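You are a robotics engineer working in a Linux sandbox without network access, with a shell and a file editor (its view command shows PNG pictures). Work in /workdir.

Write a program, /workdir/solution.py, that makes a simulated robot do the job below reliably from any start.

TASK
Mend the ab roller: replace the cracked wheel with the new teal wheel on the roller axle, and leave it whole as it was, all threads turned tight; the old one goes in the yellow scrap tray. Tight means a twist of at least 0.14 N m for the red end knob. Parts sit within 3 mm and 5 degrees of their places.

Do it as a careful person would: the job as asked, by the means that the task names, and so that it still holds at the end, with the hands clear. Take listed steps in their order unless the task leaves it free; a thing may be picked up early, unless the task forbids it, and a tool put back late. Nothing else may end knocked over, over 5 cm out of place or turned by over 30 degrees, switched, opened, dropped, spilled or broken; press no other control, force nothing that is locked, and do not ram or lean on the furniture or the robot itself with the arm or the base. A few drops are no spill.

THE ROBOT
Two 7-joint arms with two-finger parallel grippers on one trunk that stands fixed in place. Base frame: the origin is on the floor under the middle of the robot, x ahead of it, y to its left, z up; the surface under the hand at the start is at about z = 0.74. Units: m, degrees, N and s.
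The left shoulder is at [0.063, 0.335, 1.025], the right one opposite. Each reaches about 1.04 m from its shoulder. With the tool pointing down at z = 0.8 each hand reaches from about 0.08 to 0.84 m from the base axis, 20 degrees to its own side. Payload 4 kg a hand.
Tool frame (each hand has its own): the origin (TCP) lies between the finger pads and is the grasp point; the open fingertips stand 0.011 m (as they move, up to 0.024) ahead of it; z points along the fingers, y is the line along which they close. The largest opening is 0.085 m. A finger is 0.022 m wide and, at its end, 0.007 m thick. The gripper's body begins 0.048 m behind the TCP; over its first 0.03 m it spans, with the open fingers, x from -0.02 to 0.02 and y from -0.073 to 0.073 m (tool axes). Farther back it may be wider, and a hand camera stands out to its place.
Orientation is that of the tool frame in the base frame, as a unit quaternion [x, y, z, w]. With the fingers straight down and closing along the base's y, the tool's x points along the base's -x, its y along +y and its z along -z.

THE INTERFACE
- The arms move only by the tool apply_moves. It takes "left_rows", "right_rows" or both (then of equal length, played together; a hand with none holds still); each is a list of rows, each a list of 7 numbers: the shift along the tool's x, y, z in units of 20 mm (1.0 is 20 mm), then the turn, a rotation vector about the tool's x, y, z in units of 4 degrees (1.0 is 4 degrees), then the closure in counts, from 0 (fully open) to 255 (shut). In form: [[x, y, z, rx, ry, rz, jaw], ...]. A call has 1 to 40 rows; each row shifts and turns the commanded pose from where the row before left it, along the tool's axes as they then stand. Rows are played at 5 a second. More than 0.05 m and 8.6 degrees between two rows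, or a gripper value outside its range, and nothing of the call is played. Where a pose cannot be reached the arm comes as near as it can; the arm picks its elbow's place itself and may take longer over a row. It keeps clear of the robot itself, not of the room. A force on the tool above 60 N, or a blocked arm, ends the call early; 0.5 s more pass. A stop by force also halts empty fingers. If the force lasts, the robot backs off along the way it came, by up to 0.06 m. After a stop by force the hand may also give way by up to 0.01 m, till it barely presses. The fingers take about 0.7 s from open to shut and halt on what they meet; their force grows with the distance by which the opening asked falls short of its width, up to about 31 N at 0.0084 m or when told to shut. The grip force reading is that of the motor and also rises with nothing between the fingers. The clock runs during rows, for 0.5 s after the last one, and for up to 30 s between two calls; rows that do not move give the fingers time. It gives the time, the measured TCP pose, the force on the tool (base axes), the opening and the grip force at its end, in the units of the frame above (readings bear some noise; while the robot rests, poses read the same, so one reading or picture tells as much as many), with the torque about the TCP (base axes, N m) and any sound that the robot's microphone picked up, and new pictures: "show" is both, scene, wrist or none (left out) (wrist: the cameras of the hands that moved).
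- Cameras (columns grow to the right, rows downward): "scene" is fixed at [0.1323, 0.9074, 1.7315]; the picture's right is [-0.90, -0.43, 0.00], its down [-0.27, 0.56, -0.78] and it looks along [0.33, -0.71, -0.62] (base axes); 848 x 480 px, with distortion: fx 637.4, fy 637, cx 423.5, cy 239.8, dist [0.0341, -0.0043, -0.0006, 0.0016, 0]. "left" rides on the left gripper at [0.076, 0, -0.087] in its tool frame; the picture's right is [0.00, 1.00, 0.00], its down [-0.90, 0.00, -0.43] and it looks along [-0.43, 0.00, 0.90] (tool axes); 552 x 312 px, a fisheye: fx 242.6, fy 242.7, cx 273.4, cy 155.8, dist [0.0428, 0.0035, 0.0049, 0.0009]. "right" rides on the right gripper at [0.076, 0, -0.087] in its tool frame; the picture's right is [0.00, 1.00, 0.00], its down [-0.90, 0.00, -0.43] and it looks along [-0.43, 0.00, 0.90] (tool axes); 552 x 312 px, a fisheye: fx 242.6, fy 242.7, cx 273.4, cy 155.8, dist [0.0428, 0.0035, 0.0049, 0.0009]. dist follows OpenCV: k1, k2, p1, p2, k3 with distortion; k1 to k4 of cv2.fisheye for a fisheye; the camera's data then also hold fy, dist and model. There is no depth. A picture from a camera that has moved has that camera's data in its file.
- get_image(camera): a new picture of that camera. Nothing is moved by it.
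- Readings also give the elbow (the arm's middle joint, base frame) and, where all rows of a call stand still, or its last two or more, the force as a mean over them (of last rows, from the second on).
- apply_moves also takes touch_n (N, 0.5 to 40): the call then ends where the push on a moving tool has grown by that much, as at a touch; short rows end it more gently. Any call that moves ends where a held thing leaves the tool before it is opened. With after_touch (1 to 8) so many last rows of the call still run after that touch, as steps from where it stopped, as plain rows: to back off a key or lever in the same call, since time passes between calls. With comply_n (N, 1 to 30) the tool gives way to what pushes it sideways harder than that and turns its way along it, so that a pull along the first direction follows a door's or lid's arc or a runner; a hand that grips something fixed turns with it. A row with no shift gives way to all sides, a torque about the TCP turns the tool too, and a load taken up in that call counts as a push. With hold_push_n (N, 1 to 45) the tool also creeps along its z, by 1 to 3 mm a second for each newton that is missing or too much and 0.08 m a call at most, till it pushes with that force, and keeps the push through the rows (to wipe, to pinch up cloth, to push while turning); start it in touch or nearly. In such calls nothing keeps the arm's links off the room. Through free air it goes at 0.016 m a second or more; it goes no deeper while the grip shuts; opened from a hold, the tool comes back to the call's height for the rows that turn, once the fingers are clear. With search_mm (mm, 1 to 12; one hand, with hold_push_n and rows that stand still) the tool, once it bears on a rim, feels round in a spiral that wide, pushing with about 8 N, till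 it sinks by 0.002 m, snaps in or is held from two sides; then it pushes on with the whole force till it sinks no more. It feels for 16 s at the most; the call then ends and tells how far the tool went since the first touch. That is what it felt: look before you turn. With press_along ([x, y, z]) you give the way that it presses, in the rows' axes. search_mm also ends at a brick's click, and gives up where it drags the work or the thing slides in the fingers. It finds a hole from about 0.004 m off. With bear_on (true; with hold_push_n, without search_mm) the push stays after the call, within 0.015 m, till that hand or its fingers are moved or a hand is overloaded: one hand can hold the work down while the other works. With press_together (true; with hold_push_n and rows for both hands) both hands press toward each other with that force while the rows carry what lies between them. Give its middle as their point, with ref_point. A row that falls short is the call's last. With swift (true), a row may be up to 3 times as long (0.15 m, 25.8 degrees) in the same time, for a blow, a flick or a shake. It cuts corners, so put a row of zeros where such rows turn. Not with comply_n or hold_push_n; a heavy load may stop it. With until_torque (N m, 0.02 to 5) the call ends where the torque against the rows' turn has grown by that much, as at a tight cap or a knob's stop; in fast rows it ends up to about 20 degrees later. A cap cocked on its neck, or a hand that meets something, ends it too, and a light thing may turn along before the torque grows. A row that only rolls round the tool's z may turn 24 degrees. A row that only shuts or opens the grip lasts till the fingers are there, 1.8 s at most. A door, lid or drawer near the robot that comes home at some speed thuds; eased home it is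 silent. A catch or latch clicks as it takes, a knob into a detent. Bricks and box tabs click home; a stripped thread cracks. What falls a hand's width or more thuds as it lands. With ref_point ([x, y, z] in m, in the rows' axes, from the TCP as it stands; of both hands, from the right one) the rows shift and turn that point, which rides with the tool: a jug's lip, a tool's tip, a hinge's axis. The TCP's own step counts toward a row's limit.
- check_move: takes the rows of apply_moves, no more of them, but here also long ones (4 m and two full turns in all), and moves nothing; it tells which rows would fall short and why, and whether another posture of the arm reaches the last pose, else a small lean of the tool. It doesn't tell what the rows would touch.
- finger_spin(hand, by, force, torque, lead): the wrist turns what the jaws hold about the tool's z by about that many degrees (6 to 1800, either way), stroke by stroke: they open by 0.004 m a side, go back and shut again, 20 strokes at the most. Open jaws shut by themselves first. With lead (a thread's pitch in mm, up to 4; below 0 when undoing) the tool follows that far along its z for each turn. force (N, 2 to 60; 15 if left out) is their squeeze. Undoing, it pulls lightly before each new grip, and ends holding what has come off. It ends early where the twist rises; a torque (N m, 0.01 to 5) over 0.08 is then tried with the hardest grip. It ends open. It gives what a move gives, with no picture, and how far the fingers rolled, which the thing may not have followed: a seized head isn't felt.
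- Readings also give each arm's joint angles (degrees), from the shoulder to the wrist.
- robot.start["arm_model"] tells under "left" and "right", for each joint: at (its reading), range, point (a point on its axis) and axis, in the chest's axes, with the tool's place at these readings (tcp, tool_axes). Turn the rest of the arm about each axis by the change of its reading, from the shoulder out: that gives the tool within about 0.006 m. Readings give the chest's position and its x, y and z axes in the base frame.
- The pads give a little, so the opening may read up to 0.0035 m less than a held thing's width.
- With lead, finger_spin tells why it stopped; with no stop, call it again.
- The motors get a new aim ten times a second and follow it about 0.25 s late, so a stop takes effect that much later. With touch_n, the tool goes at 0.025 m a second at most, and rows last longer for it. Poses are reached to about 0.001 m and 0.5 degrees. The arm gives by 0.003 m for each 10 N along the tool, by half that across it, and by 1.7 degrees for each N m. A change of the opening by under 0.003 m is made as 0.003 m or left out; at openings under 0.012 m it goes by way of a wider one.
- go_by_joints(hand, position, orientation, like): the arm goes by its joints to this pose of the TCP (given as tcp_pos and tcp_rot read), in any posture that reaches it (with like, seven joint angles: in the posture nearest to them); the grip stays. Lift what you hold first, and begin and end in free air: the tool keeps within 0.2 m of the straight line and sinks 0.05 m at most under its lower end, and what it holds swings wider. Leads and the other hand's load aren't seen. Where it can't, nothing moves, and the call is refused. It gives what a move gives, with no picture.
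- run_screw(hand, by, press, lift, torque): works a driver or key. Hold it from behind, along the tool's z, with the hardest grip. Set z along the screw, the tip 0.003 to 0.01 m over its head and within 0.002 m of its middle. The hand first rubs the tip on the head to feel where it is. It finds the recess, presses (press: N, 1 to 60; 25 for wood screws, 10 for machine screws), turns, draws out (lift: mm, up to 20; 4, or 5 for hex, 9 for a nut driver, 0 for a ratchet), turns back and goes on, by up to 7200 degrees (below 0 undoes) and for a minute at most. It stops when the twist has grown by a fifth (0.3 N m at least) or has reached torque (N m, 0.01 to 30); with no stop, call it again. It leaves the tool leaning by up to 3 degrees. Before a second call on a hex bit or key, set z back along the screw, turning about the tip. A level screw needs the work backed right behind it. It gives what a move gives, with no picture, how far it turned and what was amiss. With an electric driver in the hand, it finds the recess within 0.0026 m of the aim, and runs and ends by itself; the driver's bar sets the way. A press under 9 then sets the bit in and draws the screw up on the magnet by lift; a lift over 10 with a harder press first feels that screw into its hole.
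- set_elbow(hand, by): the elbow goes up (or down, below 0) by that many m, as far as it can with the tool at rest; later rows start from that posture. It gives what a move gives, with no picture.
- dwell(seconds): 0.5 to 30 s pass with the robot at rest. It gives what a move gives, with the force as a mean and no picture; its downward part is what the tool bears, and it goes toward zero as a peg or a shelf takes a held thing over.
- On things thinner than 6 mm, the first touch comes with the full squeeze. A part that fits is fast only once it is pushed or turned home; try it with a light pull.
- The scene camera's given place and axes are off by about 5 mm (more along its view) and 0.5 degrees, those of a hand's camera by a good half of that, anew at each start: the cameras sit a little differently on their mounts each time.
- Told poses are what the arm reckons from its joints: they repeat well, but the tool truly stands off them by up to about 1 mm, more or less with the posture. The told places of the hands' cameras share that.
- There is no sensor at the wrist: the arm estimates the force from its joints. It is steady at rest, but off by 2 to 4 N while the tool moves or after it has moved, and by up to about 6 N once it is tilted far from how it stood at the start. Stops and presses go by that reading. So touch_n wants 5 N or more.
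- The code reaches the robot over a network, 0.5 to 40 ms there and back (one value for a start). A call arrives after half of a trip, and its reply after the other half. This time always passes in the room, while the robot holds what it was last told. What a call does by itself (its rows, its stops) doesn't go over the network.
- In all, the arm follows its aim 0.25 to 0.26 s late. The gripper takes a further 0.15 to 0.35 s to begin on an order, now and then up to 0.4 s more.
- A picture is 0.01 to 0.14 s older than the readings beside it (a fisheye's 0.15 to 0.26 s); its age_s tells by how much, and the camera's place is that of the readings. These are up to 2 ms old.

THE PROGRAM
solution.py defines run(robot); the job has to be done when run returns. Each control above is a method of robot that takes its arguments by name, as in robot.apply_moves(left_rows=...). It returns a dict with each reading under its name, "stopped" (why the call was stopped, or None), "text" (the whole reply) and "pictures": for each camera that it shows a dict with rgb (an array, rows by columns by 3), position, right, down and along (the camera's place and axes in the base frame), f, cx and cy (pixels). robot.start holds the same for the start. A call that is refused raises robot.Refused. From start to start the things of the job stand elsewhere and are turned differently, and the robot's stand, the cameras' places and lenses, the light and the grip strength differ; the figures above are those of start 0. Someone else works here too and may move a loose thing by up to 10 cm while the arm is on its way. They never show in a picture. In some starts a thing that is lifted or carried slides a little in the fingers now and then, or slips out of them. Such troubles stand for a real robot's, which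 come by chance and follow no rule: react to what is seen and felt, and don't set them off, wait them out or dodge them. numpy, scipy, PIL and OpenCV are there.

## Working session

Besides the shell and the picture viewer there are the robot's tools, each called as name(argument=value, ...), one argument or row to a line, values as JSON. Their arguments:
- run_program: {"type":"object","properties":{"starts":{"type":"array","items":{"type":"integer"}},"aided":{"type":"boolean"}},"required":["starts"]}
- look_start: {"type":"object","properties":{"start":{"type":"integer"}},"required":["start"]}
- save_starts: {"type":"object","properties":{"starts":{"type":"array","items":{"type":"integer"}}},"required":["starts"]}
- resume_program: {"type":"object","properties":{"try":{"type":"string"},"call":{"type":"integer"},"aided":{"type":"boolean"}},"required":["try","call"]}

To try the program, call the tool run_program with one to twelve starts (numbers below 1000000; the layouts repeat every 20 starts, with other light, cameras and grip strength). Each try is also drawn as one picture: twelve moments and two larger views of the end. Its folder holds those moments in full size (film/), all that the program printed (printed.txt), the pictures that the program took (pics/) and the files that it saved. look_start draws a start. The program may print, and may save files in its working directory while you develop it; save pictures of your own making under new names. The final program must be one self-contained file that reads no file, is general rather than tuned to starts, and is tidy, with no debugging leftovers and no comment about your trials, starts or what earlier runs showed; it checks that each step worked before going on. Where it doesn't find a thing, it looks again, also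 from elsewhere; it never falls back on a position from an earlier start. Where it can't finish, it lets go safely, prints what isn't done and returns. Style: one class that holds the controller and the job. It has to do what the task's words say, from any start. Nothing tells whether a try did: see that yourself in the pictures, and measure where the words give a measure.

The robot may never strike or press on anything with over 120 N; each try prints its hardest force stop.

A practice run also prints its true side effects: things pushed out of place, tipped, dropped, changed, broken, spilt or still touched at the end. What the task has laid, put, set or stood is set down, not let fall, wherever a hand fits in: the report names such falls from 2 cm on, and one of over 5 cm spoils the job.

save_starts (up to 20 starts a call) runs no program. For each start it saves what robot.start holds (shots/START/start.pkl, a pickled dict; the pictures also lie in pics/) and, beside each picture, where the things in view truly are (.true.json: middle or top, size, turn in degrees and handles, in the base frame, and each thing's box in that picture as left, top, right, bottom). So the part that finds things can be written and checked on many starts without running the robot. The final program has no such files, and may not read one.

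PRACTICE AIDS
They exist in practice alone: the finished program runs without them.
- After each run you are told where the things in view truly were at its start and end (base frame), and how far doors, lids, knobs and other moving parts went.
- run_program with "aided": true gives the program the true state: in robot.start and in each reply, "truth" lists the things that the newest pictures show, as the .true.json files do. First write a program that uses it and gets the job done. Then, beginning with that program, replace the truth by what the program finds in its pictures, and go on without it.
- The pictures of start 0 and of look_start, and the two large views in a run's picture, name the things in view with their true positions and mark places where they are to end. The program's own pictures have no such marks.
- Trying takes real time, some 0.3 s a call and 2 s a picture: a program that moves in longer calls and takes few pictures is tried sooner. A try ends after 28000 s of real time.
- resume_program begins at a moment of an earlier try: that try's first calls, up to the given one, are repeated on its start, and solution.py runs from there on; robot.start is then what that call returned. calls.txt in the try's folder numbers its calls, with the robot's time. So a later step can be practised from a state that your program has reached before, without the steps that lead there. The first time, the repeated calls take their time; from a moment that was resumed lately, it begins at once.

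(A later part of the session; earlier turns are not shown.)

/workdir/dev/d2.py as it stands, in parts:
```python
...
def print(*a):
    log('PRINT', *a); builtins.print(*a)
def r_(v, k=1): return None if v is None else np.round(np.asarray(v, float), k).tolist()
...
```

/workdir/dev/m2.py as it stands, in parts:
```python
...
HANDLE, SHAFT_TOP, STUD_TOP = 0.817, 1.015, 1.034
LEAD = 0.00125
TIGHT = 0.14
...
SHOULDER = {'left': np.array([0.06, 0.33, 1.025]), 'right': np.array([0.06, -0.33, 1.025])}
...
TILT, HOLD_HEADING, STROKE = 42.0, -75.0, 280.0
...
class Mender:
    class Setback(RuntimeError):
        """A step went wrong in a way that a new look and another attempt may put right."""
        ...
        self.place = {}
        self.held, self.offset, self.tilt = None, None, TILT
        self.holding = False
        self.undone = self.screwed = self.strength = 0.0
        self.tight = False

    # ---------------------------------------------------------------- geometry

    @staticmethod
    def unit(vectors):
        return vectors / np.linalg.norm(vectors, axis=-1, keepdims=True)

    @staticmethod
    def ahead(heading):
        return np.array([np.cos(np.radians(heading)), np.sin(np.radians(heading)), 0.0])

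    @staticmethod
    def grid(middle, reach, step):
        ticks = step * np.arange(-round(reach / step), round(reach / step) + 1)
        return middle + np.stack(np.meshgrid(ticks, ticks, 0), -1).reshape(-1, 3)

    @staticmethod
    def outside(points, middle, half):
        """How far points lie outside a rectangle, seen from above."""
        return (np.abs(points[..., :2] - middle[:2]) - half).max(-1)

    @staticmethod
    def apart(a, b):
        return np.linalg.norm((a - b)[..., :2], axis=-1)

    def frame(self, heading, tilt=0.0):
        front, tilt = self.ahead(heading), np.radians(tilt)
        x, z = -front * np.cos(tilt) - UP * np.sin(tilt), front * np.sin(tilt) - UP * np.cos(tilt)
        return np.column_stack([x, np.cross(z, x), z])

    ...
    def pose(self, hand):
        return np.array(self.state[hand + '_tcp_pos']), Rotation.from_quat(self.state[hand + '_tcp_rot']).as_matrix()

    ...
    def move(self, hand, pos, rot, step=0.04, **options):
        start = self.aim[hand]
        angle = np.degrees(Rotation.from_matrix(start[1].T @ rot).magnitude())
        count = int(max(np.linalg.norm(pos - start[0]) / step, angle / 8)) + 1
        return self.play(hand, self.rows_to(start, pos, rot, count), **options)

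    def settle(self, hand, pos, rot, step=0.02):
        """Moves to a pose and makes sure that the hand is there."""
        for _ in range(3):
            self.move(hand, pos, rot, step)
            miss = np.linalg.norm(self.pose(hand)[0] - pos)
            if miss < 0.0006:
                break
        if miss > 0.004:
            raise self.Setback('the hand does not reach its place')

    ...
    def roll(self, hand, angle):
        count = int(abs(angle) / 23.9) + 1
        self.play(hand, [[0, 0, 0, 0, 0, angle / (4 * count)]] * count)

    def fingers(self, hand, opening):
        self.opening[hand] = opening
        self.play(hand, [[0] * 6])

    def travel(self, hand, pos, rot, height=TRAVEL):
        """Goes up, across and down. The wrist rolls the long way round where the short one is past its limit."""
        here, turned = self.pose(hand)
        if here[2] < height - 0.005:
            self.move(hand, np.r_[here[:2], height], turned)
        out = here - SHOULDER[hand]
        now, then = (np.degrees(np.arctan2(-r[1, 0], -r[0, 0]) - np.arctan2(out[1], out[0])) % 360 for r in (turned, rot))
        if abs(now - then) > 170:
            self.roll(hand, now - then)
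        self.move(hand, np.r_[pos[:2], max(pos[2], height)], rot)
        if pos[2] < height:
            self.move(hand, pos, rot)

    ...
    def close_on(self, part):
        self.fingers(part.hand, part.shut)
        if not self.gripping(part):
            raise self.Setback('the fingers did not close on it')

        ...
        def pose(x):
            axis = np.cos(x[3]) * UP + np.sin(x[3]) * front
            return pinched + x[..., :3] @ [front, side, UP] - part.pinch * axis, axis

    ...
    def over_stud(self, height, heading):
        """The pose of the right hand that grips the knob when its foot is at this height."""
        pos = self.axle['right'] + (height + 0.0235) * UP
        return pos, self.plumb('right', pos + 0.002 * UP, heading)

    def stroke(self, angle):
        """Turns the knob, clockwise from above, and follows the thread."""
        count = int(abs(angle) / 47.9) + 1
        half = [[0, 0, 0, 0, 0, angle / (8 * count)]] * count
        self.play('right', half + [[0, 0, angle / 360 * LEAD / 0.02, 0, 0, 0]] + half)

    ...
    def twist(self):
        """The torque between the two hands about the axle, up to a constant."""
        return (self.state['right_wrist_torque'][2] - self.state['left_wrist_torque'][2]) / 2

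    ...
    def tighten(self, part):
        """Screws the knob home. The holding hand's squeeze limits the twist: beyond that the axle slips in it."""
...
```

```bash
cd /workdir; sed -n 640,910p dev/m2.py; cat dev/d2.py
```

```text
            return
        if part not in self.stack:
            self.pick(part)
        elif part is KNOB:
            self.unscrew()
        else:
            self.take_off(part)

    def fetch_to_fit(self, part):
        """Only a tilted hand can go down beside the axle, and only an upright one can turn the knob."""
        self.fetch(part)
        if (self.tilt < TILT / 2) != (part is KNOB):
            self.set_down(self.free_spot())
            self.fetch_to_fit(part)

    def park(self, part):
        self.fetch(part)
        self.set_down(self.free_spot())

    def scrap(self, part):
        self.fetch(part)
        self.carry(self.tray + 0.25 * UP, self.frame(HEADING[part.hand], self.tilt))
        tray = self.tray_in(self.look(OTHER[part.hand]))
        if tray is not None:
            self.tray = tray if self.apart(tray, self.tray) > 0.02 else (tray + self.tray) / 2
        self.set_down(self.tray)

    def put_on(self, part):
        """Slides a part down the axle and leaves it on its seat."""
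        hand, front = part.hand, self.ahead(HEADING[part.hand])
        self.fetch_to_fit(part)
        self.carry(self.axle[hand] + (STUD_TOP + 0.025) * UP, self.frame(HEADING[hand], self.tilt))
        self.follow_stand(OTHER[hand])
        self.measure_hold()
        rot = self.frame(HEADING[hand], self.tilt)
        for nudge in NUDGES:
            base = self.axle[hand] + nudge @ [front, rot[:, 1]] - rot @ self.offset
            self.settle(hand, base + (min(self.foot()[2], STUD_TOP) + 0.006) * UP, rot)
            if not self.feel(hand, base + (SHAFT_TOP - 0.015) * UP, rot):
                self.feel(hand, base + (part.seat + 0.012) * UP, rot, 10)
                self.feel(hand, base + (part.seat - 0.012) * UP, rot)
                break
        if abs(self.foot()[2] - part.seat) > 0.005:
            self.lift_off()
            raise self.Setback('it does not go down to its seat')
        self.release()
        self.move(hand, self.pose(hand)[0] - 0.085 * rot[:, 2], rot, step=0.02)

    # ---------------------------------------------------------------- the knob

    def clear_of_holder(self, part):
        across = self.ahead(HOLD_HEADING + 90)
        return part in self.place and abs((self.place[part] - self.axle['left']) @ across) > 0.11

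    def hold_axle(self, squeeze):
        """The axle turns freely in its stand, so the left hand holds it by the lower handle, from the side."""
        if self.holding and self.opening['left'] < GRIP.width:
            return
        self.rest('right')
        self.release_axle()
        self.follow_stand('right')
        rot = self.frame(HOLD_HEADING + 180, -85)
        target = self.axle['left'] + HANDLE * UP - 0.01 * rot[:, 2]
        back = target - 0.11 * rot[:, 2]
        self.travel('left', self.axle['left'] + [-0.04, 0.2, 1.17], self.frame(HEADING['left'], TILT))
        self.posture = self.state['left_joint angles']
        self.by_joints('left', [*back[:2], 1.17], rot, HOLD_POSTURE)
        self.holding, self.opening['left'] = True, 0.055
        self.move('left', back + 0.05 * UP, rot)
        if self.feel('left', back, rot, 10) > 0.004:
            raise self.Setback('the way to the lower handle is not free')
        self.settle('left', target - 0.095 * rot[:, 2], rot)
        if self.feel('left', target, rot, 8) > 0.004:
            raise self.Setback('the way to the lower handle is not free')
        self.fingers('left', GRIP.width - 0.0084 * squeeze)
        if abs(self.state['left_width'] - GRIP.width) > 0.004:
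            self.fingers('left', 0.055)
            raise self.Setback('the fingers did not close on the lower handle')
        self.strength = max(self.strength, self.state['left_gripper_force'])

    def release_axle(self):
        if self.holding:
            self.fingers('left', 0.055)
            pos, rot = self.pose('left')
            back = pos - max(0.12 - self.apart(pos, self.axle['left']), 0) * rot[:, 2]
            self.move('left', back, rot, step=0.02)
            self.move('left', np.r_[back[:2], 1.17], rot)
            self.by_joints('left', self.axle['left'] + [-0.04, 0.2, 1.17], self.frame(HEADING['left'], TILT), self.posture)
            self.holding = False
        self.rest('left')

    def over_stud(self, height, heading):
        """The pose of the right hand that grips the knob when its foot is at this height."""
        pos = self.axle['right'] + (height + 0.0235) * UP
        return pos, self.plumb('right', pos + 0.002 * UP, heading)

    def stroke(self, angle):
        """Turns the knob, clockwise from above, and follows the thread."""
        count = int(abs(angle) / 47.9) + 1
        half = [[0, 0, 0, 0, 0, angle / (8 * count)]] * count
        self.play('right', half + [[0, 0, angle / 360 * LEAD / 0.02, 0, 0, 0]] + half)

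    def thread_holds(self, heading):
        """Pulls lightly at the knob. One that is free is left lifted."""
        pos, rot = self.aim['right']
        high = pos + 0.012 * UP
        caught = self.move('right', high, self.plumb('right', high, heading), step=0.003, touch_n=7)
        if caught:
            self.move('right', pos, rot)
        return caught

    def twist(self):
        """The torque between the two hands about the axle, up to a constant."""
        return (self.state['right_wrist_torque'][2] - self.state['left_wrist_torque'][2]) / 2

    def unscrew(self):
        self.hold_axle(1.5)
        self.opening['right'] = 0.05
        self.travel('right', *self.over_stud(KNOB.seat + 0.04, 70))
        for turned in STROKE * np.arange(16):
            height = min(KNOB.seat + turned / 360 * LEAD, STUD_TOP - 0.003)
            self.settle('right', *self.over_stud(height, 70), step=0.01)
            self.close_on(KNOB)
            self.stroke(-STROKE)
            self.undone = max(self.undone, turned + STROKE)
            if not self.thread_holds(70 + STROKE):
                self.take_up(KNOB, self.pose('right')[0] - 0.0235 * UP, 0)
                self.move('right', *self.over_stud(STUD_TOP + 0.025, 70 + STROKE))
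                self.measure_hold()
                return
            self.fingers('right', 0.046)
            self.roll('right', STROKE)
        raise RuntimeError('the end knob does not come off')

    def start_thread(self, part):
        """Sets the knob on the stud and gives it its first turn. The hand stays shut until the thread holds."""
        self.hold_axle(min(26 / self.strength, 1.5))
        self.fetch_to_fit(part)
        self.carry(self.axle['right'] + (STUD_TOP + 0.025) * UP, self.over_stud(STUD_TOP + 0.025, 350)[1])
        self.measure_hold()
        for nudge in NUDGES:
            rot = self.over_stud(STUD_TOP, 350)[1]
            base = self.axle['right'] + [*nudge, 0] - rot @ self.offset
            self.settle('right', base + (STUD_TOP + 0.008) * UP, self.over_stud(STUD_TOP + 0.008, 350)[1])
            self.feel('right', base + (STUD_TOP - 0.012) * UP, rot, 7)
            self.stroke(STROKE)
            if self.thread_holds(350 - STROKE):
                self.screwed = STROKE
                self.release(0.046)
                self.roll('right', -STROKE)
                return
            self.roll('right', -STROKE)
        raise self.Setback('the thread does not take')

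    def tighten(self, part):
        """Screws the knob home. The holding hand's squeeze limits the twist: beyond that the axle slips in it."""
        if self.apart(self.pose('right')[0], self.axle['right']) > 0.005:
            self.travel('right', *self.over_stud(STUD_TOP + 0.03, 350))
        while self.screwed < self.undone + 3 * STROKE:
            height = max(STUD_TOP - 0.0025 - self.screwed / 360 * LEAD, part.seat)
            self.settle('right', *self.over_stud(height, 350), step=0.01)
            self.close_on(part)
            step = STROKE if self.screwed + 2.5 * STROKE < self.undone else STROKE / 8
            slack, turned, rising = self.twist(), 0, False
            while turned < STROKE and not rising:
                self.stroke(step)
                turned, rising = turned + step, self.twist() - slack > TIGHT + 0.03
            if rising:
                self.stroke(10)
            self.screwed += turned
            loaded = self.twist()
            self.fingers('right', 0.046)
            self.tight = loaded - self.twist() > TIGHT + 0.03 and self.screwed > self.undone / 2
            if self.tight:
                self.move('right', *self.over_stud(STUD_TOP + 0.03, 350 - turned))
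                return
            self.roll('right', -turned)
        self.move('right', *self.over_stud(STUD_TOP + 0.03, 350))
        raise RuntimeError('the end knob does not get tight')

    # ---------------------------------------------------------------- the job

    def back_off(self, hand):
        self.fingers(hand, OPEN)
        pos, rot = self.pose(hand)
        self.move(hand, self.hover(pos, rot), rot, step=0.02)

    def achieve(self, part, step, done):
        """Takes a step until it has worked. After a setback the part is first looked for anew."""
        for _ in range(6):
            if done(part):
                return
            try:
                step(part)
            except self.Setback as setback:
                print(f'{part.name}: {setback}; trying again')
                if not self.held:
                    self.back_off(part.hand)
                    self.search(part)
        if not done(part):
            raise RuntimeError(f'all attempts with the {part.name} failed')

    def prepare(self):
        self.survey()
        self.move('right', np.array([0.38, -0.27, 1.17]), self.frame(0))
        for hand in HEADING:
            self.calibrate(hand)
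        self.place[NEW] = self.origin + [-0.04, 0.22, MAT]
        self.search(NEW)

    def strip(self):
        self.achieve(NEW, self.park, self.clear_of_holder)
        self.achieve(KNOB, self.park, self.place.__contains__)
        self.rest('right')
        self.release_axle()
        for part in (GRIP, COLLAR, WHEEL, SPACER):
            self.achieve(part, self.park, self.place.__contains__)

    def discard(self):
        self.achieve(CRACKED, self.scrap, lambda part: part in self.place and self.outside(self.place[part], self.tray, 0.025) < 0)

    def rebuild(self):
        for part in (NEW, SPACER, WHEEL, COLLAR, GRIP):
            self.achieve(part, self.put_on, self.stack.__contains__)

    def fasten(self):
        self.achieve(KNOB, self.start_thread, lambda part: self.screwed > 0)
        self.achieve(KNOB, self.tighten, lambda part: self.tight)

    def inspect(self):
        self.rest('right')
        self.release_axle()
        views = [self.look(hand) for hand in HEADING]
        for part in (WHEEL, KNOB):
            if all(self.locate(part.look, view, self.grid(self.seat(part), 0.006, 0.003)) is None for view in views):
                raise RuntimeError(f'the {part.name} is not seen in its place')

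    def withdraw(self):
        """Sets down what is held and takes the hands clear, as far as that can be done."""
        if len(self.axle) == 2:
            for step in (lambda: self.held and self.set_down(self.free_spot()), lambda: self.rest('right'), self.release_axle):
                try:
                    step()
                except (RuntimeError, self.robot.Refused) as trouble:
                    print(f'While letting go: {trouble}')

    def mend(self):
        stages = [(self.prepare, 'find the roller, the tray and the new wheel'), (self.strip, 'take the roller apart'),
                  (self.discard, 'put the cracked wheel in the tray'), (self.rebuild, 'fit the new wheel and the other parts'),
                  (self.fasten, 'screw the end knob tight'), (self.inspect, 'see that the roller is whole')]
        for index, (stage, _) in enumerate(stages):
            try:
                stage()
            except (RuntimeError, self.robot.Refused) as trouble:
                self.withdraw()
                print(f'Stopped because {trouble}. Not done: ' + '; '.join(what for _, what in stages[index:]) + '.')
                return
        print('The roller is mended, its knob is tight and the cracked wheel lies in the tray.')


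def run(robot):
    Mender(robot).mend()


import pickle, traceback, sys, builtins
_log = open('log.txt', 'w')
def log(*a):
    _log.write(' '.join(str(v) for v in a)+'\n'); _log.flush()
def print(*a):
    log('PRINT', *a); builtins.print(*a)
def r_(v, k=1): return None if v is None else np.round(np.asarray(v, float), k).tolist()
NAMES = {KNOB: 'red end knob', GRIP: 'black grip', COLLAR: 'white collar', WHEEL: 'teal wheel', NEW: 'teal wheel', SPACER: 'orange spacer', CRACKED: 'cracked wheel'}
class Dev(Mender):
    n = 0; truth = (); cur = None
    def look(s, hand):
        s.call('dwell', seconds=0.5)
        rep = s.robot.get_image(camera=hand); p = rep['pictures'][hand]; s.truth = rep.get('truth') or (); s.n += 1
        f = sys._getframe(1); tag = f.f_code.co_name
        if tag in ('sighted', 'follow_stand', 'measure_hold'): tag += '-' + f.f_back.f_code.co_name
        tag = tag.strip('<>') + '_' + (s.cur.name.replace(' ', '') if s.cur else '')
        pickle.dump({'pic': p, 'tag': tag, 'hand': hand, 'pose': s.pose(hand), 'width': s.state[hand+'_width'], 'truth': s.truth, 'mount': s.mount, 'axle': s.axle, 'origin': s.origin, 'tray': s.tray,
                     'place': {k.name: v for k, v in s.place.items()}, 'offset': s.offset}, open('%03d_%s.pkl' % (s.n, tag), 'wb'))
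        log('LOOK', s.n, s.state['t'], hand, tag, 'w', s.state[hand+'_width'], 'axle', *[(t['centre'], t['yaw']) for t in s.truth if t['name'] == 'roller axle'])
        return s.view(hand, p)
    def true(s, part, near):
        T = [t for t in s.truth if t['name'] == NAMES[part]]
        if not T: return ''
        t = min(T, key=lambda t: np.linalg.norm(t['centre']-near)); return f"err {r_((near+part.height/2*UP-t['centre'])*1e3)} tilt {t['tilt']}"
    def fit(s, *a):
        x, s.share = super().fit(*a); return x, s.share
    def locate(s, look, view, feet, least=0.3):
        s.share = 0; foot = super().locate(look, view, feet, least)
        log('  LOC', look.form, len(feet), r_(foot, 4), 'share', round(s.share, 2), *(('score', round(s.score(look, view, foot[None])[0], 2), s.true(s.cur, foot) if s.cur and look is s.cur.look else '') if foot is not None else ()))
        return foot
    def measure_hold(s):
        old = s.offset; super().measure_hold(); rot = s.pose(s.held.hand)[1]
        log('  HOLD', s.held.name, 'change', r_(rot@(s.offset-old)*1e3), 'tilt', round(s.tilt, 1), 'share', round(s.share, 2), s.true(s.held, s.foot()))
    def achieve(s, part, step, done):
        s.cur = part; log('STEP', s.state['t'], part.name, step.__name__); super().achieve(part, step, done)
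    def approach(s, part):
        w = super().approach(part); t, rot = s.grasp(part, s.place[part], *w); log('  WAY', w, 'room', round(s.room(part, [t, s.hover(t, rot)], rot), 4)); return w
    def free_spot(s):
        p = super().free_spot(); log('  SPOT', r_(p-s.origin, 3)); return p
    def calibrate(s, hand):
        super().calibrate(hand); log('CAL', hand, r_(s.axle[hand], 4), r_(s.mount[hand]*1e3), 'tray', r_(s.tray, 3))
    def follow_stand(s, hand):
        a = s.axle[hand]; super().follow_stand(hand)
        if s.axle[hand] is not a: log('  STAND MOVED', r_((s.axle[hand]-a)*1e3))
    def twist(s):
        v = super().twist(); log('  TW', sys._getframe(1).f_lineno, s.screwed, round(v, 3), s.state['right_wrist_torque'][2], s.state['left_wrist_torque'][2]); return v
    def move(s, hand, pos, rot, step=0.04, **o):
        st = super().move(hand, pos, rot, step, **o); q, Q = s.pose(hand)
        log('  go', hand[0], r_(pos, 4), 'err', r_((q-pos)*1e3), r_(np.degrees(Rotation.from_matrix(Q.T@rot).magnitude())), 'F', s.state[hand+'_ft_force'], 'J', r_(s.state[hand+'_joint angles'], 0), 'TOUCH' if st else '', f'foot {s.foot()[2]:.4f}' if st and s.held else '')
        return st
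    def call(s, control, **a):
        st = super().call(control, **a); heard = s.state.pop('heard', None)
        if heard or (st and ('touch_n' not in a or 'left the' in st)): log('  !!', s.state['t'], control, st, heard)
        return st
    def fingers(s, hand, width):
        super().fingers(hand, width); log('  jaw', hand[0], round(width, 4), s.state[hand+'_width'], s.state[hand+'_gripper_force'], s.state[hand+'_ft_force'])
def run(robot):
    m = Dev(robot)
    try: m.mend()
    except Exception: print(traceback.format_exc())
    log('END', m.state['t'])
```

```bash
cd /workdir/runs; for s in 11 13 3; do echo == $s; awk '/STEP.*start_thread/{f=1} f' 012_start$s/log.txt | cut -c1-190 | head -60; done
```

```text
== 11
STEP 604.6 end knob start_thread
  go r [0.5891, -0.131, 1.085] err [-0.2, 0.1, 0.4] 0.1 F [0.5, 0.6, -3.2] J [0.0, 32.0, 2.0, 71.0, -43.0, 82.0, -81.0]  
  go r [0.5505, -0.2895, 1.085] err [-1.1, 0.2, 0.0] 0.3 F [0.2, -0.1, -1.3] J [-16.0, 30.0, 4.0, 74.0, -41.0, 93.0, -66.0]  
LOOK 60 607.9 right follow_stand-follow_stand_endknob w 0.0647 axle ([0.591, -0.07, 0.894], -88.0)
  LOC drum 5625 [0.5903, -0.0698, 0.748] share 0.75 score 0.6 
  go l [0.5496, 0.131, 1.17] err [0.2, -0.9, -0.2] 0.2 F [0.4, -1.3, 2.8] J [15.0, 26.0, 27.0, 67.0, -53.0, 97.0, -82.0]  
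  go l [0.5587, 0.0465, 0.8775] err [-2.1, -0.8, -0.1] 0.3 F [1.3, -2.3, 0.7] J [-12.0, 65.0, -13.0, 109.0, 82.0, -72.0, -6.0]  
  go l [0.5587, 0.0465, 0.8275] err [-0.6, 0.0, -0.7] 0.3 F [1.6, -3.0, 4.2] J [-11.0, 72.0, -13.0, 105.0, 83.0, -73.0, -2.0]  
  go l [0.5626, 0.0321, 0.8262] err [-1.1, -0.6, 0.1] 0.4 F [1.5, -3.5, 1.9] J [-10.0, 72.0, -14.0, 104.0, 82.0, -72.0, -3.0]  
  go l [0.5626, 0.0321, 0.8262] err [0.2, -0.1, -0.1] 0.5 F [1.5, -3.4, 0.7] J [-10.0, 72.0, -14.0, 104.0, 82.0, -72.0, -3.0]  
  go l [0.5871, -0.0594, 0.8179] err [-0.8, 0.1, -0.1] 0.3 F [-0.2, -1.9, 2.1] J [-0.0, 74.0, -18.0, 97.0, 73.0, -66.0, -4.0]  
  jaw l 0.0232 0.0296 30.9 [1.8, -0.6, 2.0]
  WAY (90.0, 0) room 0.0477
  go r [0.6145, -0.4523, 1.085] err [-0.1, -0.6, -0.2] 0.1 F [0.0, 0.9, -0.7] J [-6.0, 38.0, 16.0, 46.0, -10.0, 97.0, -72.0]  
  go r [0.6145, -0.4523, 0.8529] err [-0.6, 0.1, 0.8] 0.2 F [1.1, -0.8, 0.2] J [-5.0, 45.0, 15.0, 76.0, -12.0, 60.0, -69.0]  
LOOK 61 636.0 right sighted-pick_endknob w 0.0647 axle ([0.59, -0.071, 0.894], -88.0)
  LOC drum 121 [0.6144, -0.4522, 0.748] share 0.9 score 0.89 err [0.4, 0.8, 0.0] tilt 0
  go r [0.6144, -0.4522, 0.7979] err [-1.2, -0.1, 0.2] 0.1 F [0.3, -1.0, -0.5] J [-5.0, 50.0, 14.0, 79.0, -13.0, 53.0, -68.0]  
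  go r [0.6144, -0.4522, 0.7979] err [-0.7, 0.0, -0.0] 0.1 F [0.1, -0.5, -0.9] J [-5.0, 50.0, 14.0, 79.0, -13.0, 53.0, -68.0]  
  go r [0.6144, -0.4522, 0.7979] err [-0.8, 0.0, -0.0] 0.1 F [0.1, -0.4, -1.0] J [-5.0, 50.0, 14.0, 79.0, -13.0, 53.0, -68.0]  
LOOK 62 639.6 right sighted-pick_endknob w 0.0647 axle ([0.59, -0.071, 0.894], -88.0)
  LOC drum 9 [0.6146, -0.4527, 0.748] share 0.87 score 0.9 err [0.6, 0.3, 0.0] tilt 0
  go r [0.6144, -0.4522, 0.7729] err [0.3, -0.1, -0.0] 0.2 F [0.4, -0.3, -0.4] J [-5.0, 52.0, 14.0, 79.0, -14.0, 50.0, -67.0]  
  jaw r 0.022 0.0328 31.3 [-0.5, -0.5, 0.1]
  go r [0.6144, -0.4522, 0.7929] err [0.1, -0.1, -0.4] 0.1 F [0.8, -0.2, -0.3] J [-5.0, 50.0, 14.0, 79.0, -14.0, 53.0, -68.0]  
  go r [0.6145, -0.4523, 1.0841] err [-0.1, 1.4, 0.4] 0.0 F [1.4, -0.4, -1.1] J [-5.0, 38.0, 17.0, 47.0, -11.0, 97.0, -72.0]  
  go r [0.5905, -0.0695, 1.0841] err [2.6, -34.8, -1.8] 9.5 F [0.1, -0.9, 0.4] J [47.0, 57.0, 97.0, 45.0, -69.0, 117.0, -175.0]  
LOOK 63 650.8 right measure_hold-measure_hold_endknob w 0.0328 axle ([0.59, -0.071, 0.894], -88.0)
  HOLD end knob change [2.5, 0.2, -3.5] tilt 0 share 0.52 err [1.3, 1.4, -3.3] tilt 0
  go r [0.5881, -0.0692, 1.0706] err [4.5, -34.7, 10.1] 8.9 F [1.0, -0.3, 1.3] J [47.0, 57.0, 97.0, 46.0, -69.0, 117.0, -175.0]  
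  go r [0.5881, -0.0692, 1.0706] err [4.0, -32.9, 8.8] 8.5 F [0.7, -0.9, 0.6] J [48.0, 57.0, 98.0, 46.0, -69.0, 117.0, -176.0]  
  go r [0.5881, -0.0692, 1.0706] err [1.9, -31.3, 7.2] 8.1 F [0.0, -0.5, -0.1] J [49.0, 57.0, 99.0, 47.0, -69.0, 117.0, -176.0]  
PRINT end knob: the hand does not reach its place; trying again
  go r [0.59, -0.1005, 1.0876] err [-1.0, -1.9, -0.8] 0.7 F [1.7, 0.9, -0.4] J [48.0, 56.0, 98.0, 47.0, -69.0, 117.0, -175.0]  
  go r [0.5881, -0.0692, 1.0876] err [0.9, -33.1, -0.9] 8.6 F [1.7, 0.9, -0.3] J [48.0, 56.0, 98.0, 47.0, -69.0, 117.0, -175.0]  
LOOK 64 655.9 right measure_hold-measure_hold_endknob w 0.0328 axle ([0.59, -0.071, 0.894], -88.0)
  HOLD end knob change [-0.5, -0.0, 1.2] tilt 0 share 0.57 err [1.4, 1.1, -2.7] tilt 1
  go r [0.5885, -0.0693, 1.0694] err [-0.2, -31.2, 15.3] 8.1 F [1.3, -0.1, 0.0] J [49.0, 57.0, 99.0, 47.0, -70.0, 117.0, -176.0]  
  go r [0.5885, -0.0693, 1.0694] err [-1.1, -30.1, 14.0] 7.7 F [0.2, 0.1, 0.4] J [49.0, 57.0, 101.0, 48.0, -71.0, 118.0, -176.0]  
  go r [0.5885, -0.0693, 1.0694] err [-1.0, -29.4, 12.4] 7.7 F [0.0, -0.5, 0.6] J [49.0, 57.0, 101.0, 48.0, -71.0, 117.0, -176.0]  
PRINT end knob: the hand does not reach its place; trying again
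  go r [0.5885, -0.0693, 1.0864] err [-1.9, -29.0, -5.0] 7.2 F [0.7, 0.3, -0.1] J [50.0, 57.0, 101.0, 49.0, -71.0, 117.0, -176.0]  
LOOK 65 660.3 right measure_hold-measure_hold_endknob w 0.0328 axle ([0.59, -0.071, 0.894], -88.0)
  HOLD end knob change [0.5, -0.3, -1.0] tilt 0 share 0.58 err [1.8, 0.8, -4.0] tilt 2
  go r [0.5881, -0.0689, 1.0704] err [-2.8, -28.4, 10.0] 7.2 F [0.6, -1.3, 0.5] J [50.0, 58.0, 103.0, 50.0, -72.0, 118.0, -175.0]  
  go r [0.5881, -0.0689, 1.0704] err [-2.7, -27.4, 8.1] 6.9 F [0.5, -0.3, -0.2] J [50.0, 58.0, 103.0, 50.0, -72.0, 117.0, -175.0]  
  go r [0.5881, -0.0689, 1.0704] err [-3.4, -27.1, 6.9] 6.9 F [0.6, -0.3, 1.2] J [51.0, 58.0, 103.0, 51.0, -72.0, 117.0, -175.0]  
PRINT end knob: the hand does not reach its place; trying again
  go r [0.5847, -0.096, 1.0874] err [-1.5, -1.1, -0.9] 0.4 F [0.5, 0.4, -1.7] J [50.0, 57.0, 103.0, 50.0, -72.0, 118.0, -176.0]  
  go r [0.5881, -0.0689, 1.0874] err [-4.9, -28.1, -1.0] 6.9 F [0.5, 0.4, -1.6] J [50.0, 57.0, 103.0, 50.0, -72.0, 118.0, -176.0]  
LOOK 66 665.4 right measure_hold-measure_hold_endknob w 0.0328 axle ([0.59, -0.071, 0.894], -88.0)
  HOLD end knob change [-0.2, 0.0, 0.2] tilt 0 share 0.54 err [1.5, 0.2, -3.6] tilt 2
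  go r [0.5883, -0.069, 1.0702] err [-6.1, -27.3, 14.3] 6.8 F [0.8, -0.5, 0.5] J [51.0, 58.0, 103.0, 51.0, -72.0, 117.0, -175.0]  
  go r [0.5883, -0.069, 1.0702] err [-5.4, -26.5, 12.9] 6.5 F [-0.7, 0.2, 0.4] J [51.0, 58.0, 103.0, 50.0, -72.0, 117.0, -176.0]  
  go r [0.5883, -0.069, 1.0702] err [-6.7, -26.2, 12.1] 6.4 F [-0.7, 0.4, -0.1] J [51.0, 58.0, 104.0, 51.0, -72.0, 117.0, -176.0]  
PRINT end knob: the hand does not reach its place; trying again
  go r [0.5883, -0.069, 1.0872] err [-5.9, -25.1, -6.3] 6.5 F [-1.1, 0.6, 0.5] J [51.0, 58.0, 104.0, 51.0, -72.0, 117.0, -176.0]  
LOOK 67 669.7 right measure_hold-measure_hold_endknob w 0.0328 axle ([0.59, -0.071, 0.894], -88.0)
  HOLD end knob change [0.5, 0.1, -1.1] tilt 0 share 0.52 err [2.0, 1.0, -4.1] tilt 2
  go r [0.5879, -0.069, 1.0713] err [-6.8, -24.6, 8.6] 6.1 F [0.1, -1.3, 0.7] J [52.0, 58.0, 104.0, 52.0, -72.0, 117.0, -176.0]  
== 13
STEP 584.6 end knob start_thread
  go r [0.4906, -0.1348, 1.085] err [-0.1, 0.3, -0.3] 0.2 F [-1.0, 3.6, -0.5] J [13.0, 19.0, 21.0, 92.0, -49.0, 81.0, -71.0]  
  go r [0.4512, -0.2909, 1.085] err [-0.1, -0.5, 0.3] 0.2 F [0.4, 3.8, -0.7] J [-4.0, 19.0, 26.0, 93.0, -43.0, 95.0, -53.0]  
LOOK 60 587.8 right follow_stand-follow_stand_endknob w 0.0648 axle ([0.49, -0.07, 0.894], -87.0)
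  LOC drum 5625 [0.492, -0.0715, 0.748] share 0.75 score 0.62 
  go l [0.4494, 0.1298, 1.17] err [-0.4, -0.3, 0.0] 0.2 F [3.9, 0.4, -0.3] J [29.0, 11.0, 37.0, 87.0, -48.0, 91.0, -79.0]  
  go l [0.4585, 0.0452, 0.8775] err [0.4, 2.3, -1.1] 0.3 F [2.7, 1.8, 2.0] J [-12.0, 65.0, -11.0, 126.0, 79.0, -77.0, 12.0]  
  go l [0.4585, 0.0452, 0.8275] err [0.9, 2.1, -0.1] 0.5 F [3.7, 3.1, 2.9] J [-12.0, 72.0, -11.0, 123.0, 80.0, -77.0, 16.0]  
  go l [0.4623, 0.0308, 0.8262] err [0.1, 0.8, 0.5] 0.3 F [2.8, 2.9, 0.7] J [-10.0, 73.0, -12.0, 122.0, 77.0, -76.0, 16.0]  
  go l [0.4623, 0.0308, 0.8262] err [0.7, -0.1, 0.7] 0.4 F [3.1, 2.7, 0.7] J [-10.0, 73.0, -12.0, 122.0, 77.0, -76.0, 16.0]  
  go l [0.4623, 0.0308, 0.8262] err [0.7, -0.0, 0.7] 0.3 F [3.0, 2.8, 0.7] J [-10.0, 73.0, -12.0, 122.0, 77.0, -76.0, 16.0]  
  go l [0.4868, -0.0606, 0.8179] err [0.7, 0.5, -0.4] 0.3 F [4.1, 4.0, 0.4] J [0.0, 75.0, -19.0, 115.0, 65.0, -72.0, 15.0]  
  jaw l 0.0234 0.0297 19.3 [2.9, 2.8, 0.9]
  WAY (90.0, 0) room 0.0467
  go r [0.5163, -0.4508, 1.085] err [0.7, -0.1, 0.7] 0.2 F [-0.4, 0.3, -0.6] J [6.0, 24.0, 34.0, 72.0, -13.0, 88.0, -64.0]  
  go r [0.5163, -0.4508, 0.8529] err [-0.7, -0.5, -0.0] 0.3 F [-0.1, 0.0, 1.4] J [4.0, 36.0, 28.0, 98.0, -21.0, 51.0, -56.0]  
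LOOK 61 616.1 right sighted-pick_endknob w 0.0648 axle ([0.491, -0.07, 0.894], -87.0)
  LOC drum 121 [0.5167, -0.4507, 0.748] share 0.97 score 0.91 err [1.7, -1.7, 0.0] tilt 0
  go r [0.5167, -0.4507, 0.7979] err [-0.1, -0.4, 0.8] 0.3 F [-0.4, 0.4, 0.3] J [2.0, 42.0, 26.0, 101.0, -24.0, 43.0, -54.0]  
  go r [0.5167, -0.4507, 0.7979] err [-0.1, -0.1, 0.1] 0.2 F [-0.6, 0.6, 0.3] J [2.0, 42.0, 26.0, 101.0, -24.0, 43.0, -54.0]  
LOOK 62 619.0 right sighted-pick_endknob w 0.0648 axle ([0.491, -0.07, 0.894], -87.0)
  LOC drum 9 [0.5164, -0.451, 0.748] share 0.88 score 0.91 err [1.4, -2.0, 0.0] tilt 0
  go r [0.5167, -0.4507, 0.7729] err [-0.6, 0.1, 0.1] 0.5 F [-0.8, -0.2, 0.6] J [1.0, 44.0, 24.0, 102.0, -26.0, 40.0, -52.0]  
  jaw r 0.022 0.0327 29.1 [-1.1, 0.2, 1.1]
  go r [0.5167, -0.4507, 0.7929] err [-0.3, -1.0, -0.4] 0.2 F [0.9, -0.6, -1.3] J [1.0, 42.0, 25.0, 101.0, -25.0, 43.0, -53.0]  
  go r [0.5164, -0.4517, 1.0841] err [0.3, -0.5, 0.1] 0.1 F [-0.4, 1.2, -1.0] J [5.0, 24.0, 33.0, 72.0, -13.0, 88.0, -64.0]  
  go r [0.4913, -0.0709, 1.0841] err [-0.8, -4.3, 0.3] 1.4 F [0.1, -0.2, 1.1] J [66.0, 56.0, 109.0, 68.0, -63.0, 118.0, -175.0]  
LOOK 63 629.8 right measure_hold-measure_hold_endknob w 0.0327 axle ([0.491, -0.07, 0.894], -87.0)
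  HOLD end knob change [2.4, -1.3, -1.9] tilt 0 share 0.52 err [0.9, -0.7, -2.5] tilt 0
  go r [0.4889, -0.0695, 1.0689] err [0.1, -0.9, 0.1] 0.2 F [-0.8, 1.2, 0.3] J [67.0, 59.0, 110.0, 69.0, -64.0, 118.0, -176.0]  
  go r [0.4889, -0.0695, 1.0689] err [0.1, -1.0, -0.3] 0.2 F [-0.8, 1.1, 0.1] J [67.0, 59.0, 110.0, 69.0, -64.0, 118.0, -176.0]  
  go r [0.4889, -0.0695, 1.0689] err [0.5, -0.2, -0.0] 0.3 F [-1.0, -0.2, -0.5] J [67.0, 59.0, 110.0, 69.0, -64.0, 118.0, -176.0]  
  go r [0.4889, -0.0695, 1.0489] err [0.9, 1.1, 7.1] 0.3 F [-0.8, -0.5, 1.6] J [67.0, 60.0, 109.0, 71.0, -64.0, 116.0, -176.0] TOUCH foot 1.0291
  go r [0.4889, -0.0704, 1.0678] err [0.1, 0.3, -11.9] 57.7 F [0.6, 1.0, 0.0] J [69.0, 52.0, 97.0, 71.0, -55.0, 107.0, -158.0] TOUCH foot 1.0290
  go r [0.4889, -0.0704, 1.0558] err [-0.2, 0.2, 0.0] 0.2 F [0.8, 1.6, -0.3] J [67.0, 61.0, 112.0, 72.0, -66.0, 117.0, -175.0]  
  jaw r 0.046 0.0456 0.1 [0.6, 0.7, 0.5]
STEP 644.2 end knob tighten
  go r [0.4912, -0.0709, 1.054] err [0.4, -0.1, -0.5] 0.4 F [0.5, -0.3, 1.3] J [-3.0, 48.0, -82.0, 68.0, 48.0, 98.0, 104.0]  
  go r [0.4912, -0.0709, 1.054] err [0.3, -0.0, 0.3] 0.5 F [-0.3, 0.1, -0.3] J [-2.0, 48.0, -81.0, 68.0, 48.0, 99.0, 104.0]  
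  jaw r 0.022 0.0327 32.8 [-1.0, 0.9, 0.6]
  TW 803 280.0 0.25 -0.1 -0.6
  TW 806 280.0 0.24 -0.05 -0.53
  TW 810 560.0 0.24 -0.05 -0.53
  jaw r 0.046 0.0456 0.0 [-0.6, -0.2, 0.6]
  TW 812 560.0 0.165 -0.1 -0.43
  go r [0.4912, -0.0709, 1.0531] err [-0.2, 0.1, -0.2] 0.3 F [-1.0, -1.0, 0.2] J [-1.0, 42.0, -70.0, 68.0, 40.0, 94.0, 110.0]  
  jaw r 0.022 0.0333 32.3 [-1.2, -0.8, -0.7]
  TW 803 560.0 0.205 -0.1 -0.51
  TW 806 560.0 0.295 -0.01 -0.6
  TW 810 840.0 0.295 -0.01 -0.6
  jaw r 0.046 0.0459 0.0 [-0.9, 0.9, -0.5]
  TW 812 840.0 0.32 0.02 -0.62
  go r [0.4912, -0.0709, 1.0521] err [0.1, 0.2, -0.1] 0.2 F [0.0, -0.2, -0.9] J [-1.0, 42.0, -70.0, 69.0, 40.0, 93.0, 110.0]  
  jaw r 0.022 0.0339 32.5 [0.0, 0.8, 0.4]
  TW 803 840.0 0.31 -0.05 -0.67
  TW 806 840.0 0.38 -0.01 -0.77
  TW 810 1120.0 0.38 -0.01 -0.77
  jaw r 0.046 0.0456 0.1 [-0.5, 0.2, 0.4]
  TW 812 1120.0 0.38 -0.06 -0.82
  go r [0.4912, -0.0709, 1.0511] err [0.3, -0.2, -0.6] 0.3 F [-1.8, -0.9, 0.8] J [-1.0, 43.0, -70.0, 68.0, 40.0, 94.0, 110.0]  
== 3
STEP 623.2 end knob start_thread
  go r [0.4997, -0.1408, 1.085] err [-0.6, -0.1, -0.1] 0.3 F [1.2, -0.4, 2.8] J [-4.0, 20.0, -2.0, 90.0, -43.0, 77.0, -75.0]  
LOOK 63 625.8 right follow_stand-follow_stand_endknob w 0.0648 axle ([0.54, 0.079, 0.894], -89.0)
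  LOC drum 5625 [0.5409, 0.079, 0.748] share 0.73 score 0.57 
  go l [0.5016, 0.2811, 1.17] err [-0.7, -0.0, 0.6] 0.2 F [-0.1, 2.7, 1.6] J [-13.0, 21.0, 11.0, 72.0, -43.0, 103.0, -70.0]  
  go l [0.5106, 0.1966, 0.8775] err [1.0, -0.0, -0.1] 0.5 F [-0.8, 4.5, 3.9] J [-29.0, 63.0, -6.0, 111.0, 102.0, -81.0, -6.0]  
  go l [0.5106, 0.1966, 0.8275] err [1.2, 0.3, -0.7] 0.4 F [-2.2, 5.1, 4.4] J [-28.0, 70.0, -6.0, 108.0, 102.0, -80.0, -3.0]  
  go l [0.5145, 0.1822, 0.8262] err [1.1, -0.2, 0.1] 0.2 F [-1.6, 4.9, 3.3] J [-27.0, 71.0, -7.0, 108.0, 100.0, -79.0, -3.0]  
  go l [0.5145, 0.1822, 0.8262] err [1.1, 0.0, 0.6] 0.3 F [-1.6, 4.8, 3.4] J [-27.0, 71.0, -7.0, 108.0, 100.0, -79.0, -3.0]  
  go l [0.5145, 0.1822, 0.8262] err [0.4, 0.8, -0.4] 0.3 F [-1.3, 4.0, 4.1] J [-27.0, 71.0, -7.0, 108.0, 100.0, -79.0, -3.0]  
  go l [0.539, 0.0908, 0.8179] err [0.5, -1.0, 0.0] 0.2 F [-2.7, 4.6, 2.0] J [-18.0, 73.0, -13.0, 107.0, 89.0, -73.0, -0.0]  
  jaw l 0.0241 0.0296 22.3 [-6.4, 5.3, 3.5]
  WAY (90.0, 0) room 0.0427
  go r [0.5669, -0.2932, 1.085] err [-1.1, 0.8, -1.2] 0.4 F [-0.6, 0.1, 2.4] J [8.0, 27.0, 8.0, 64.0, -4.0, 89.0, -92.0]  
  go r [0.5669, -0.2932, 0.8529] err [-0.5, -0.7, -0.0] 0.4 F [-1.7, 2.2, 2.2] J [9.0, 38.0, 8.0, 90.0, -6.0, 52.0, -89.0]  
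LOOK 64 657.2 right sighted-pick_endknob w 0.0648 axle ([0.542, 0.079, 0.894], -89.0)
  LOC drum 121 [0.5668, -0.2933, 0.748] share 0.93 score 0.89 err [-0.2, -1.3, 0.0] tilt 0
  go r [0.5668, -0.2933, 0.7979] err [-1.6, -0.4, -0.8] 0.2 F [-0.9, -1.3, 4.5] J [8.0, 43.0, 7.0, 93.0, -7.0, 44.0, -88.0]  
  go r [0.5668, -0.2933, 0.7979] err [-0.1, -0.7, 0.6] 0.1 F [-2.7, -1.7, 2.8] J [8.0, 43.0, 7.0, 93.0, -7.0, 45.0, -88.0]  
  go r [0.5668, -0.2933, 0.7979] err [-0.3, -0.7, 0.4] 0.1 F [-2.8, -1.7, 2.9] J [8.0, 43.0, 7.0, 93.0, -7.0, 45.0, -88.0]  
LOOK 65 660.9 right sighted-pick_endknob w 0.0648 axle ([0.542, 0.079, 0.894], -89.0)
  LOC drum 9 [0.5668, -0.2937, 0.748] share 0.87 score 0.89 err [-0.2, -1.7, 0.0] tilt 0
  go r [0.5668, -0.2933, 0.7729] err [-0.1, -0.1, -0.4] 0.1 F [-1.0, -2.0, 2.8] J [8.0, 46.0, 6.0, 93.0, -6.0, 41.0, -89.0]  
  jaw r 0.022 0.0329 35.3 [-1.4, -3.2, 3.0]
  go r [0.5668, -0.2933, 0.7929] err [0.1, -0.0, 0.2] 0.4 F [-2.5, -0.9, 0.0] J [8.0, 44.0, 6.0, 92.0, -6.0, 44.0, -89.0]  
  go r [0.5669, -0.2933, 1.0837] err [0.3, -0.2, -0.4] 0.2 F [0.1, -2.5, 1.0] J [9.0, 28.0, 10.0, 64.0, -4.0, 90.0, -91.0]  
  go r [0.5396, 0.0792, 1.0837] err [0.3, 0.7, -0.5] 0.2 F [-0.8, -1.0, 0.3] J [36.0, 57.0, -51.0, 12.0, 46.0, 115.0, 123.0]  
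LOOK 66 676.0 right measure_hold-measure_hold_endknob w 0.0329 axle ([0.542, 0.079, 0.894], -89.0)
  HOLD end knob change [2.2, -1.0, -1.3] tilt 0 share 0.77 err [0.2, -0.4, -1.9] tilt 1
  go r [0.5374, 0.0802, 1.068] err [0.2, -0.3, 0.5] 0.3 F [-1.0, 0.0, 1.8] J [32.0, 56.0, -52.0, 22.0, 44.0, 110.0, 119.0]  
  go r [0.5374, 0.0802, 1.068] err [0.3, -0.5, 0.1] 0.2 F [-0.9, -0.1, 1.2] J [32.0, 56.0, -52.0, 22.0, 44.0, 110.0, 119.0]  
  go r [0.5374, 0.0802, 1.048] err [-0.4, -0.8, 11.1] 0.4 F [-2.4, -1.5, 2.9] J [31.0, 55.0, -53.0, 26.0, 43.0, 107.0, 118.0] TOUCH foot 1.0331
  go r [0.5372, 0.0798, 1.0704] err [0.7, -0.3, -0.9] 0.6 F [-0.1, -1.1, 0.1] J [45.0, 52.0, 23.0, 21.0, -19.0, 109.0, -146.0]  
  go r [0.5394, 0.0802, 1.068] err [-0.5, 0.3, -0.0] 0.4 F [-1.7, -2.8, 1.7] J [38.0, 53.0, -15.0, 20.0, 13.0, 108.0, 127.0]  
  go r [0.5394, 0.0802, 1.048] err [0.3, -0.5, 7.9] 0.2 F [-1.1, -2.9, 5.9] J [37.0, 52.0, -16.0, 25.0, 12.0, 104.0, 126.0] TOUCH foot 1.0299
  go r [0.5397, 0.08, 1.0669] err [0.6, 0.5, -12.2] 0.3 F [-0.4, -1.8, -0.7] J [46.0, 51.0, 27.0, 26.0, -22.0, 105.0, -144.0] TOUCH foot 1.0287
  go r [0.5397, 0.08, 1.0549] err [-0.3, 0.1, -0.0] 0.4 F [1.1, -2.4, 0.1] J [47.0, 51.0, 28.0, 27.0, -22.0, 104.0, -144.0]  
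  jaw r 0.046 0.0455 0.1 [-1.4, -2.4, 3.2]
STEP 708.2 end knob tighten
  go r [0.5397, 0.0792, 1.054] err [-0.3, -0.3, 0.3] 0.3 F [-2.7, -0.2, 4.1] J [37.0, 51.0, -17.0, 26.0, 13.0, 104.0, 126.0]  
  jaw r 0.022 0.0337 37.9 [0.3, 2.1, 1.8]
  TW 803 280.0 0.02 0.02 -0.02
  TW 806 280.0 0.065 0.02 -0.11
  TW 810 560.0 0.065 0.02 -0.11
  jaw r 0.046 0.0462 0.1 [-1.7, -2.2, 1.5]
  TW 812 560.0 0.1 0.07 -0.13
  go r [0.5397, 0.0792, 1.0531] err [0.2, 0.5, -1.2] 0.2 F [-0.6, -0.1, 1.2] J [35.0, 52.0, -23.0, 27.0, 18.0, 103.0, 124.0]  
  go r [0.5397, 0.0792, 1.0531] err [0.3, -0.0, 0.7] 0.2 F [-2.2, -0.2, 0.5] J [35.0, 52.0, -23.0, 27.0, 18.0, 103.0, 124.0]  
  go r [0.5397, 0.0792, 1.0531] err [-0.8, 0.1, -1.1] 0.4 F [-1.4, -2.4, 3.3] J [36.0, 52.0, -23.0, 26.0, 18.0, 104.0, 124.0]  
  jaw r 0.022 0.034 37.4 [-2.5, 0.2, 3.7]
  TW 803 560.0 0.1 0.02 -0.18
  TW 806 560.0 0.045 -0.01 -0.1
  TW 810 840.0 0.045 -0.01 -0.1
  jaw r 0.046 0.0455 0.0 [-1.1, 0.9, 0.7]
  TW 812 840.0 0.05 -0.03 -0.13
  go r [0.5397, 0.0792, 1.0521] err [-0.6, 0.1, 0.0] 0.1 F [-1.5, -2.5, 2.0] J [36.0, 51.0, -19.0, 27.0, 15.0, 103.0, 125.0]  
  jaw r 0.022 0.0337 38.0 [-0.7, -1.6, 2.1]
  TW 803 840.0 0.105 0.1 -0.11
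  TW 806 840.0 0.045 0.05 -0.04
  TW 810 1120.0 0.045 0.05 -0.04
```

```bash
cd /workdir; python3 - <<'E'
import re
s=open('dev/m2.py').read()
old=s[s.index("        out = here - SHOULDER[hand]\n        now, then"):s.index("        self.move(hand, np.r_[pos[:2], max(pos[2], height)], rot)")]
new='''        (start, now), (end, then) = self.bearings(hand, here, turned), self.bearings(hand, pos, rot)
        if abs(end + then - start - now) > 160:
            self.roll(hand, 0.7 * (now - then))
'''
s=s.replace(old,new)
s=s.replace('''    def frame(self, heading, tilt=0.0):''','''    @staticmethod
    def between(a, b):
        return np.degrees(Rotation.from_matrix(a.T @ b).magnitude())

    @staticmethod
    def bearings(hand, pos, rot):
        """The way the arm points in this pose, and how far the hand is turned from it (0 to 360 is the wrist's range)."""
        out = pos - SHOULDER[hand]
        arm = np.degrees(np.arctan2(out[1], out[0]))
        return arm, (np.degrees(np.arctan2(-rot[0, 1], rot[1, 1])) - arm) % 360

    def frame(self, heading, tilt=0.0):''')
s=s.replace('''        angle = np.degrees(Rotation.from_matrix(start[1].T @ rot).magnitude())
        count = int(max(np.linalg.norm(pos - start[0]) / step, angle / 8)) + 1''','''        count = int(max(np.linalg.norm(pos - start[0]) / step, self.between(start[1], rot) / 8)) + 1''')
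s=s.replace('''        if miss > 0.004:
            raise self.Setback('the hand does not reach its place')''','''        if miss > 0.004 or self.between(self.pose(hand)[1], rot) > 4:
            raise self.Setback('the hand does not reach its place')''')
old=s[s.index("    def tighten(self, part):"):s.index("    # ---------------------------------------------------------------- the job")]
new='''    def tighten(self, part):
        """Screws the knob home, until it has twice in a row borne a twist that fell off when the fingers opened.

        The holding hand's squeeze limits the twist: beyond that the axle slips in it.
        """
        if self.apart(self.pose('right')[0], self.axle['right']) > 0.005:
            self.travel('right', *self.over_stud(STUD_TOP + 0.03, 350))
        borne = 0
        while self.screwed < self.undone + 3 * STROKE and not self.tight:
            height = max(STUD_TOP - 0.0025 - self.screwed / 360 * LEAD, part.seat)
            self.settle('right', *self.over_stud(height, 350), step=0.01)
            self.close_on(part)
            step = STROKE if self.screwed + 2.5 * STROKE < self.undone else STROKE / 8
            slack, turned, rising = self.twist(), 0, False
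            while turned < STROKE and not rising:
                self.stroke(step)
                turned, rising = turned + step, self.twist() - slack > TIGHT + 0.03
            if rising:
                self.stroke(10)
            self.screwed += turned
            loaded = self.twist()
            self.fingers('right', 0.046)
            borne = borne + 1 if loaded - self.twist() > TIGHT + 0.03 else 0
            self.tight = borne > 1
            self.roll('right', -turned)
        self.move('right', *self.over_stud(STUD_TOP + 0.03, 350))
        if not self.tight:
            raise RuntimeError('the end knob does not get tight')

'''
s=s.replace(old,new)
open('dev/m2.py','w').write(s)
d=open('dev/d2.py').read()
d=d.replace("s.state['left_wrist_torque'][2]); return v","s.state['left_wrist_torque'][2], 'LF', s.state['left_gripper_force'], s.state['left_width'], 'RF', s.state['right_gripper_force']); return v")
open('dev/d2.py','w').write(d)
E
cat dev/m2.py dev/d2.py > solution.py
python3 - <<'E'
import sys; sys.path.insert(0,'/workdir/dev')
import m2, numpy as np
M=m2.Mender.__new__(m2.Mender)
for h,t in ((90,42),(90,0),(350,0),(70,0),(-90,42),(105,-85),(0,0)):
    print(h,t,M.bearings('right',np.array([.6,-.33,1]),M.frame(h,t)))
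E
cat dev/sumlog.py
```

```text
90 42 (np.float64(0.0), np.float64(90.0))
90 0 (np.float64(0.0), np.float64(90.0))
350 0 (np.float64(0.0), np.float64(350.0))
70 0 (np.float64(0.0), np.float64(70.0))
-90 42 (np.float64(0.0), np.float64(270.0))
105 -85 (np.float64(0.0), np.float64(105.00000000000001))
0 0 (np.float64(0.0), np.float64(0.0))
import sys,re,glob,numpy as np
for r in sys.argv[1:]:
    L=open(r+'/log.txt').read().split('\n'); print('==',r,L[-2])
    step=None; out={}
    for l in L:
        if l.startswith('STEP'): step=' '.join(l.split()[2:]); out[step]=[]
        elif step and 'put_on' in step or step and 'start_thread' in step:
            if 'HOLD' in l: out[step].append(re.sub(r'.*change','',l).replace(' ',''))
            if 'TOUCH' in l and 'foot' in l: out[step].append(l.split()[-1])
    for k,v in out.items():
        if v: print('  ',k,*v)
    T=[l.split() for l in L if l.startswith('  TW')]
    if T:
        ln=sorted({int(t[1]) for t in T}); s=''
        for t in T:
            k=ln.index(int(t[1])); v=float(t[3])
            if k==0: b=v; s+=f'|{float(t[2]):.0f}:'
            elif k==1: s+=f' {v-b:.2f}'
            elif k==2: ld=v
            else: s+=f' drop {ld-v:.2f}'
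        print('  ',s)
    print('   holder',[l.split()[4] for l in L if l.startswith('  jaw l 0.0') and float(l.split()[2])<.03],'grip w',[l.split()[3] for l in L if l.startswith('  jaw r 0.021 ')])
```

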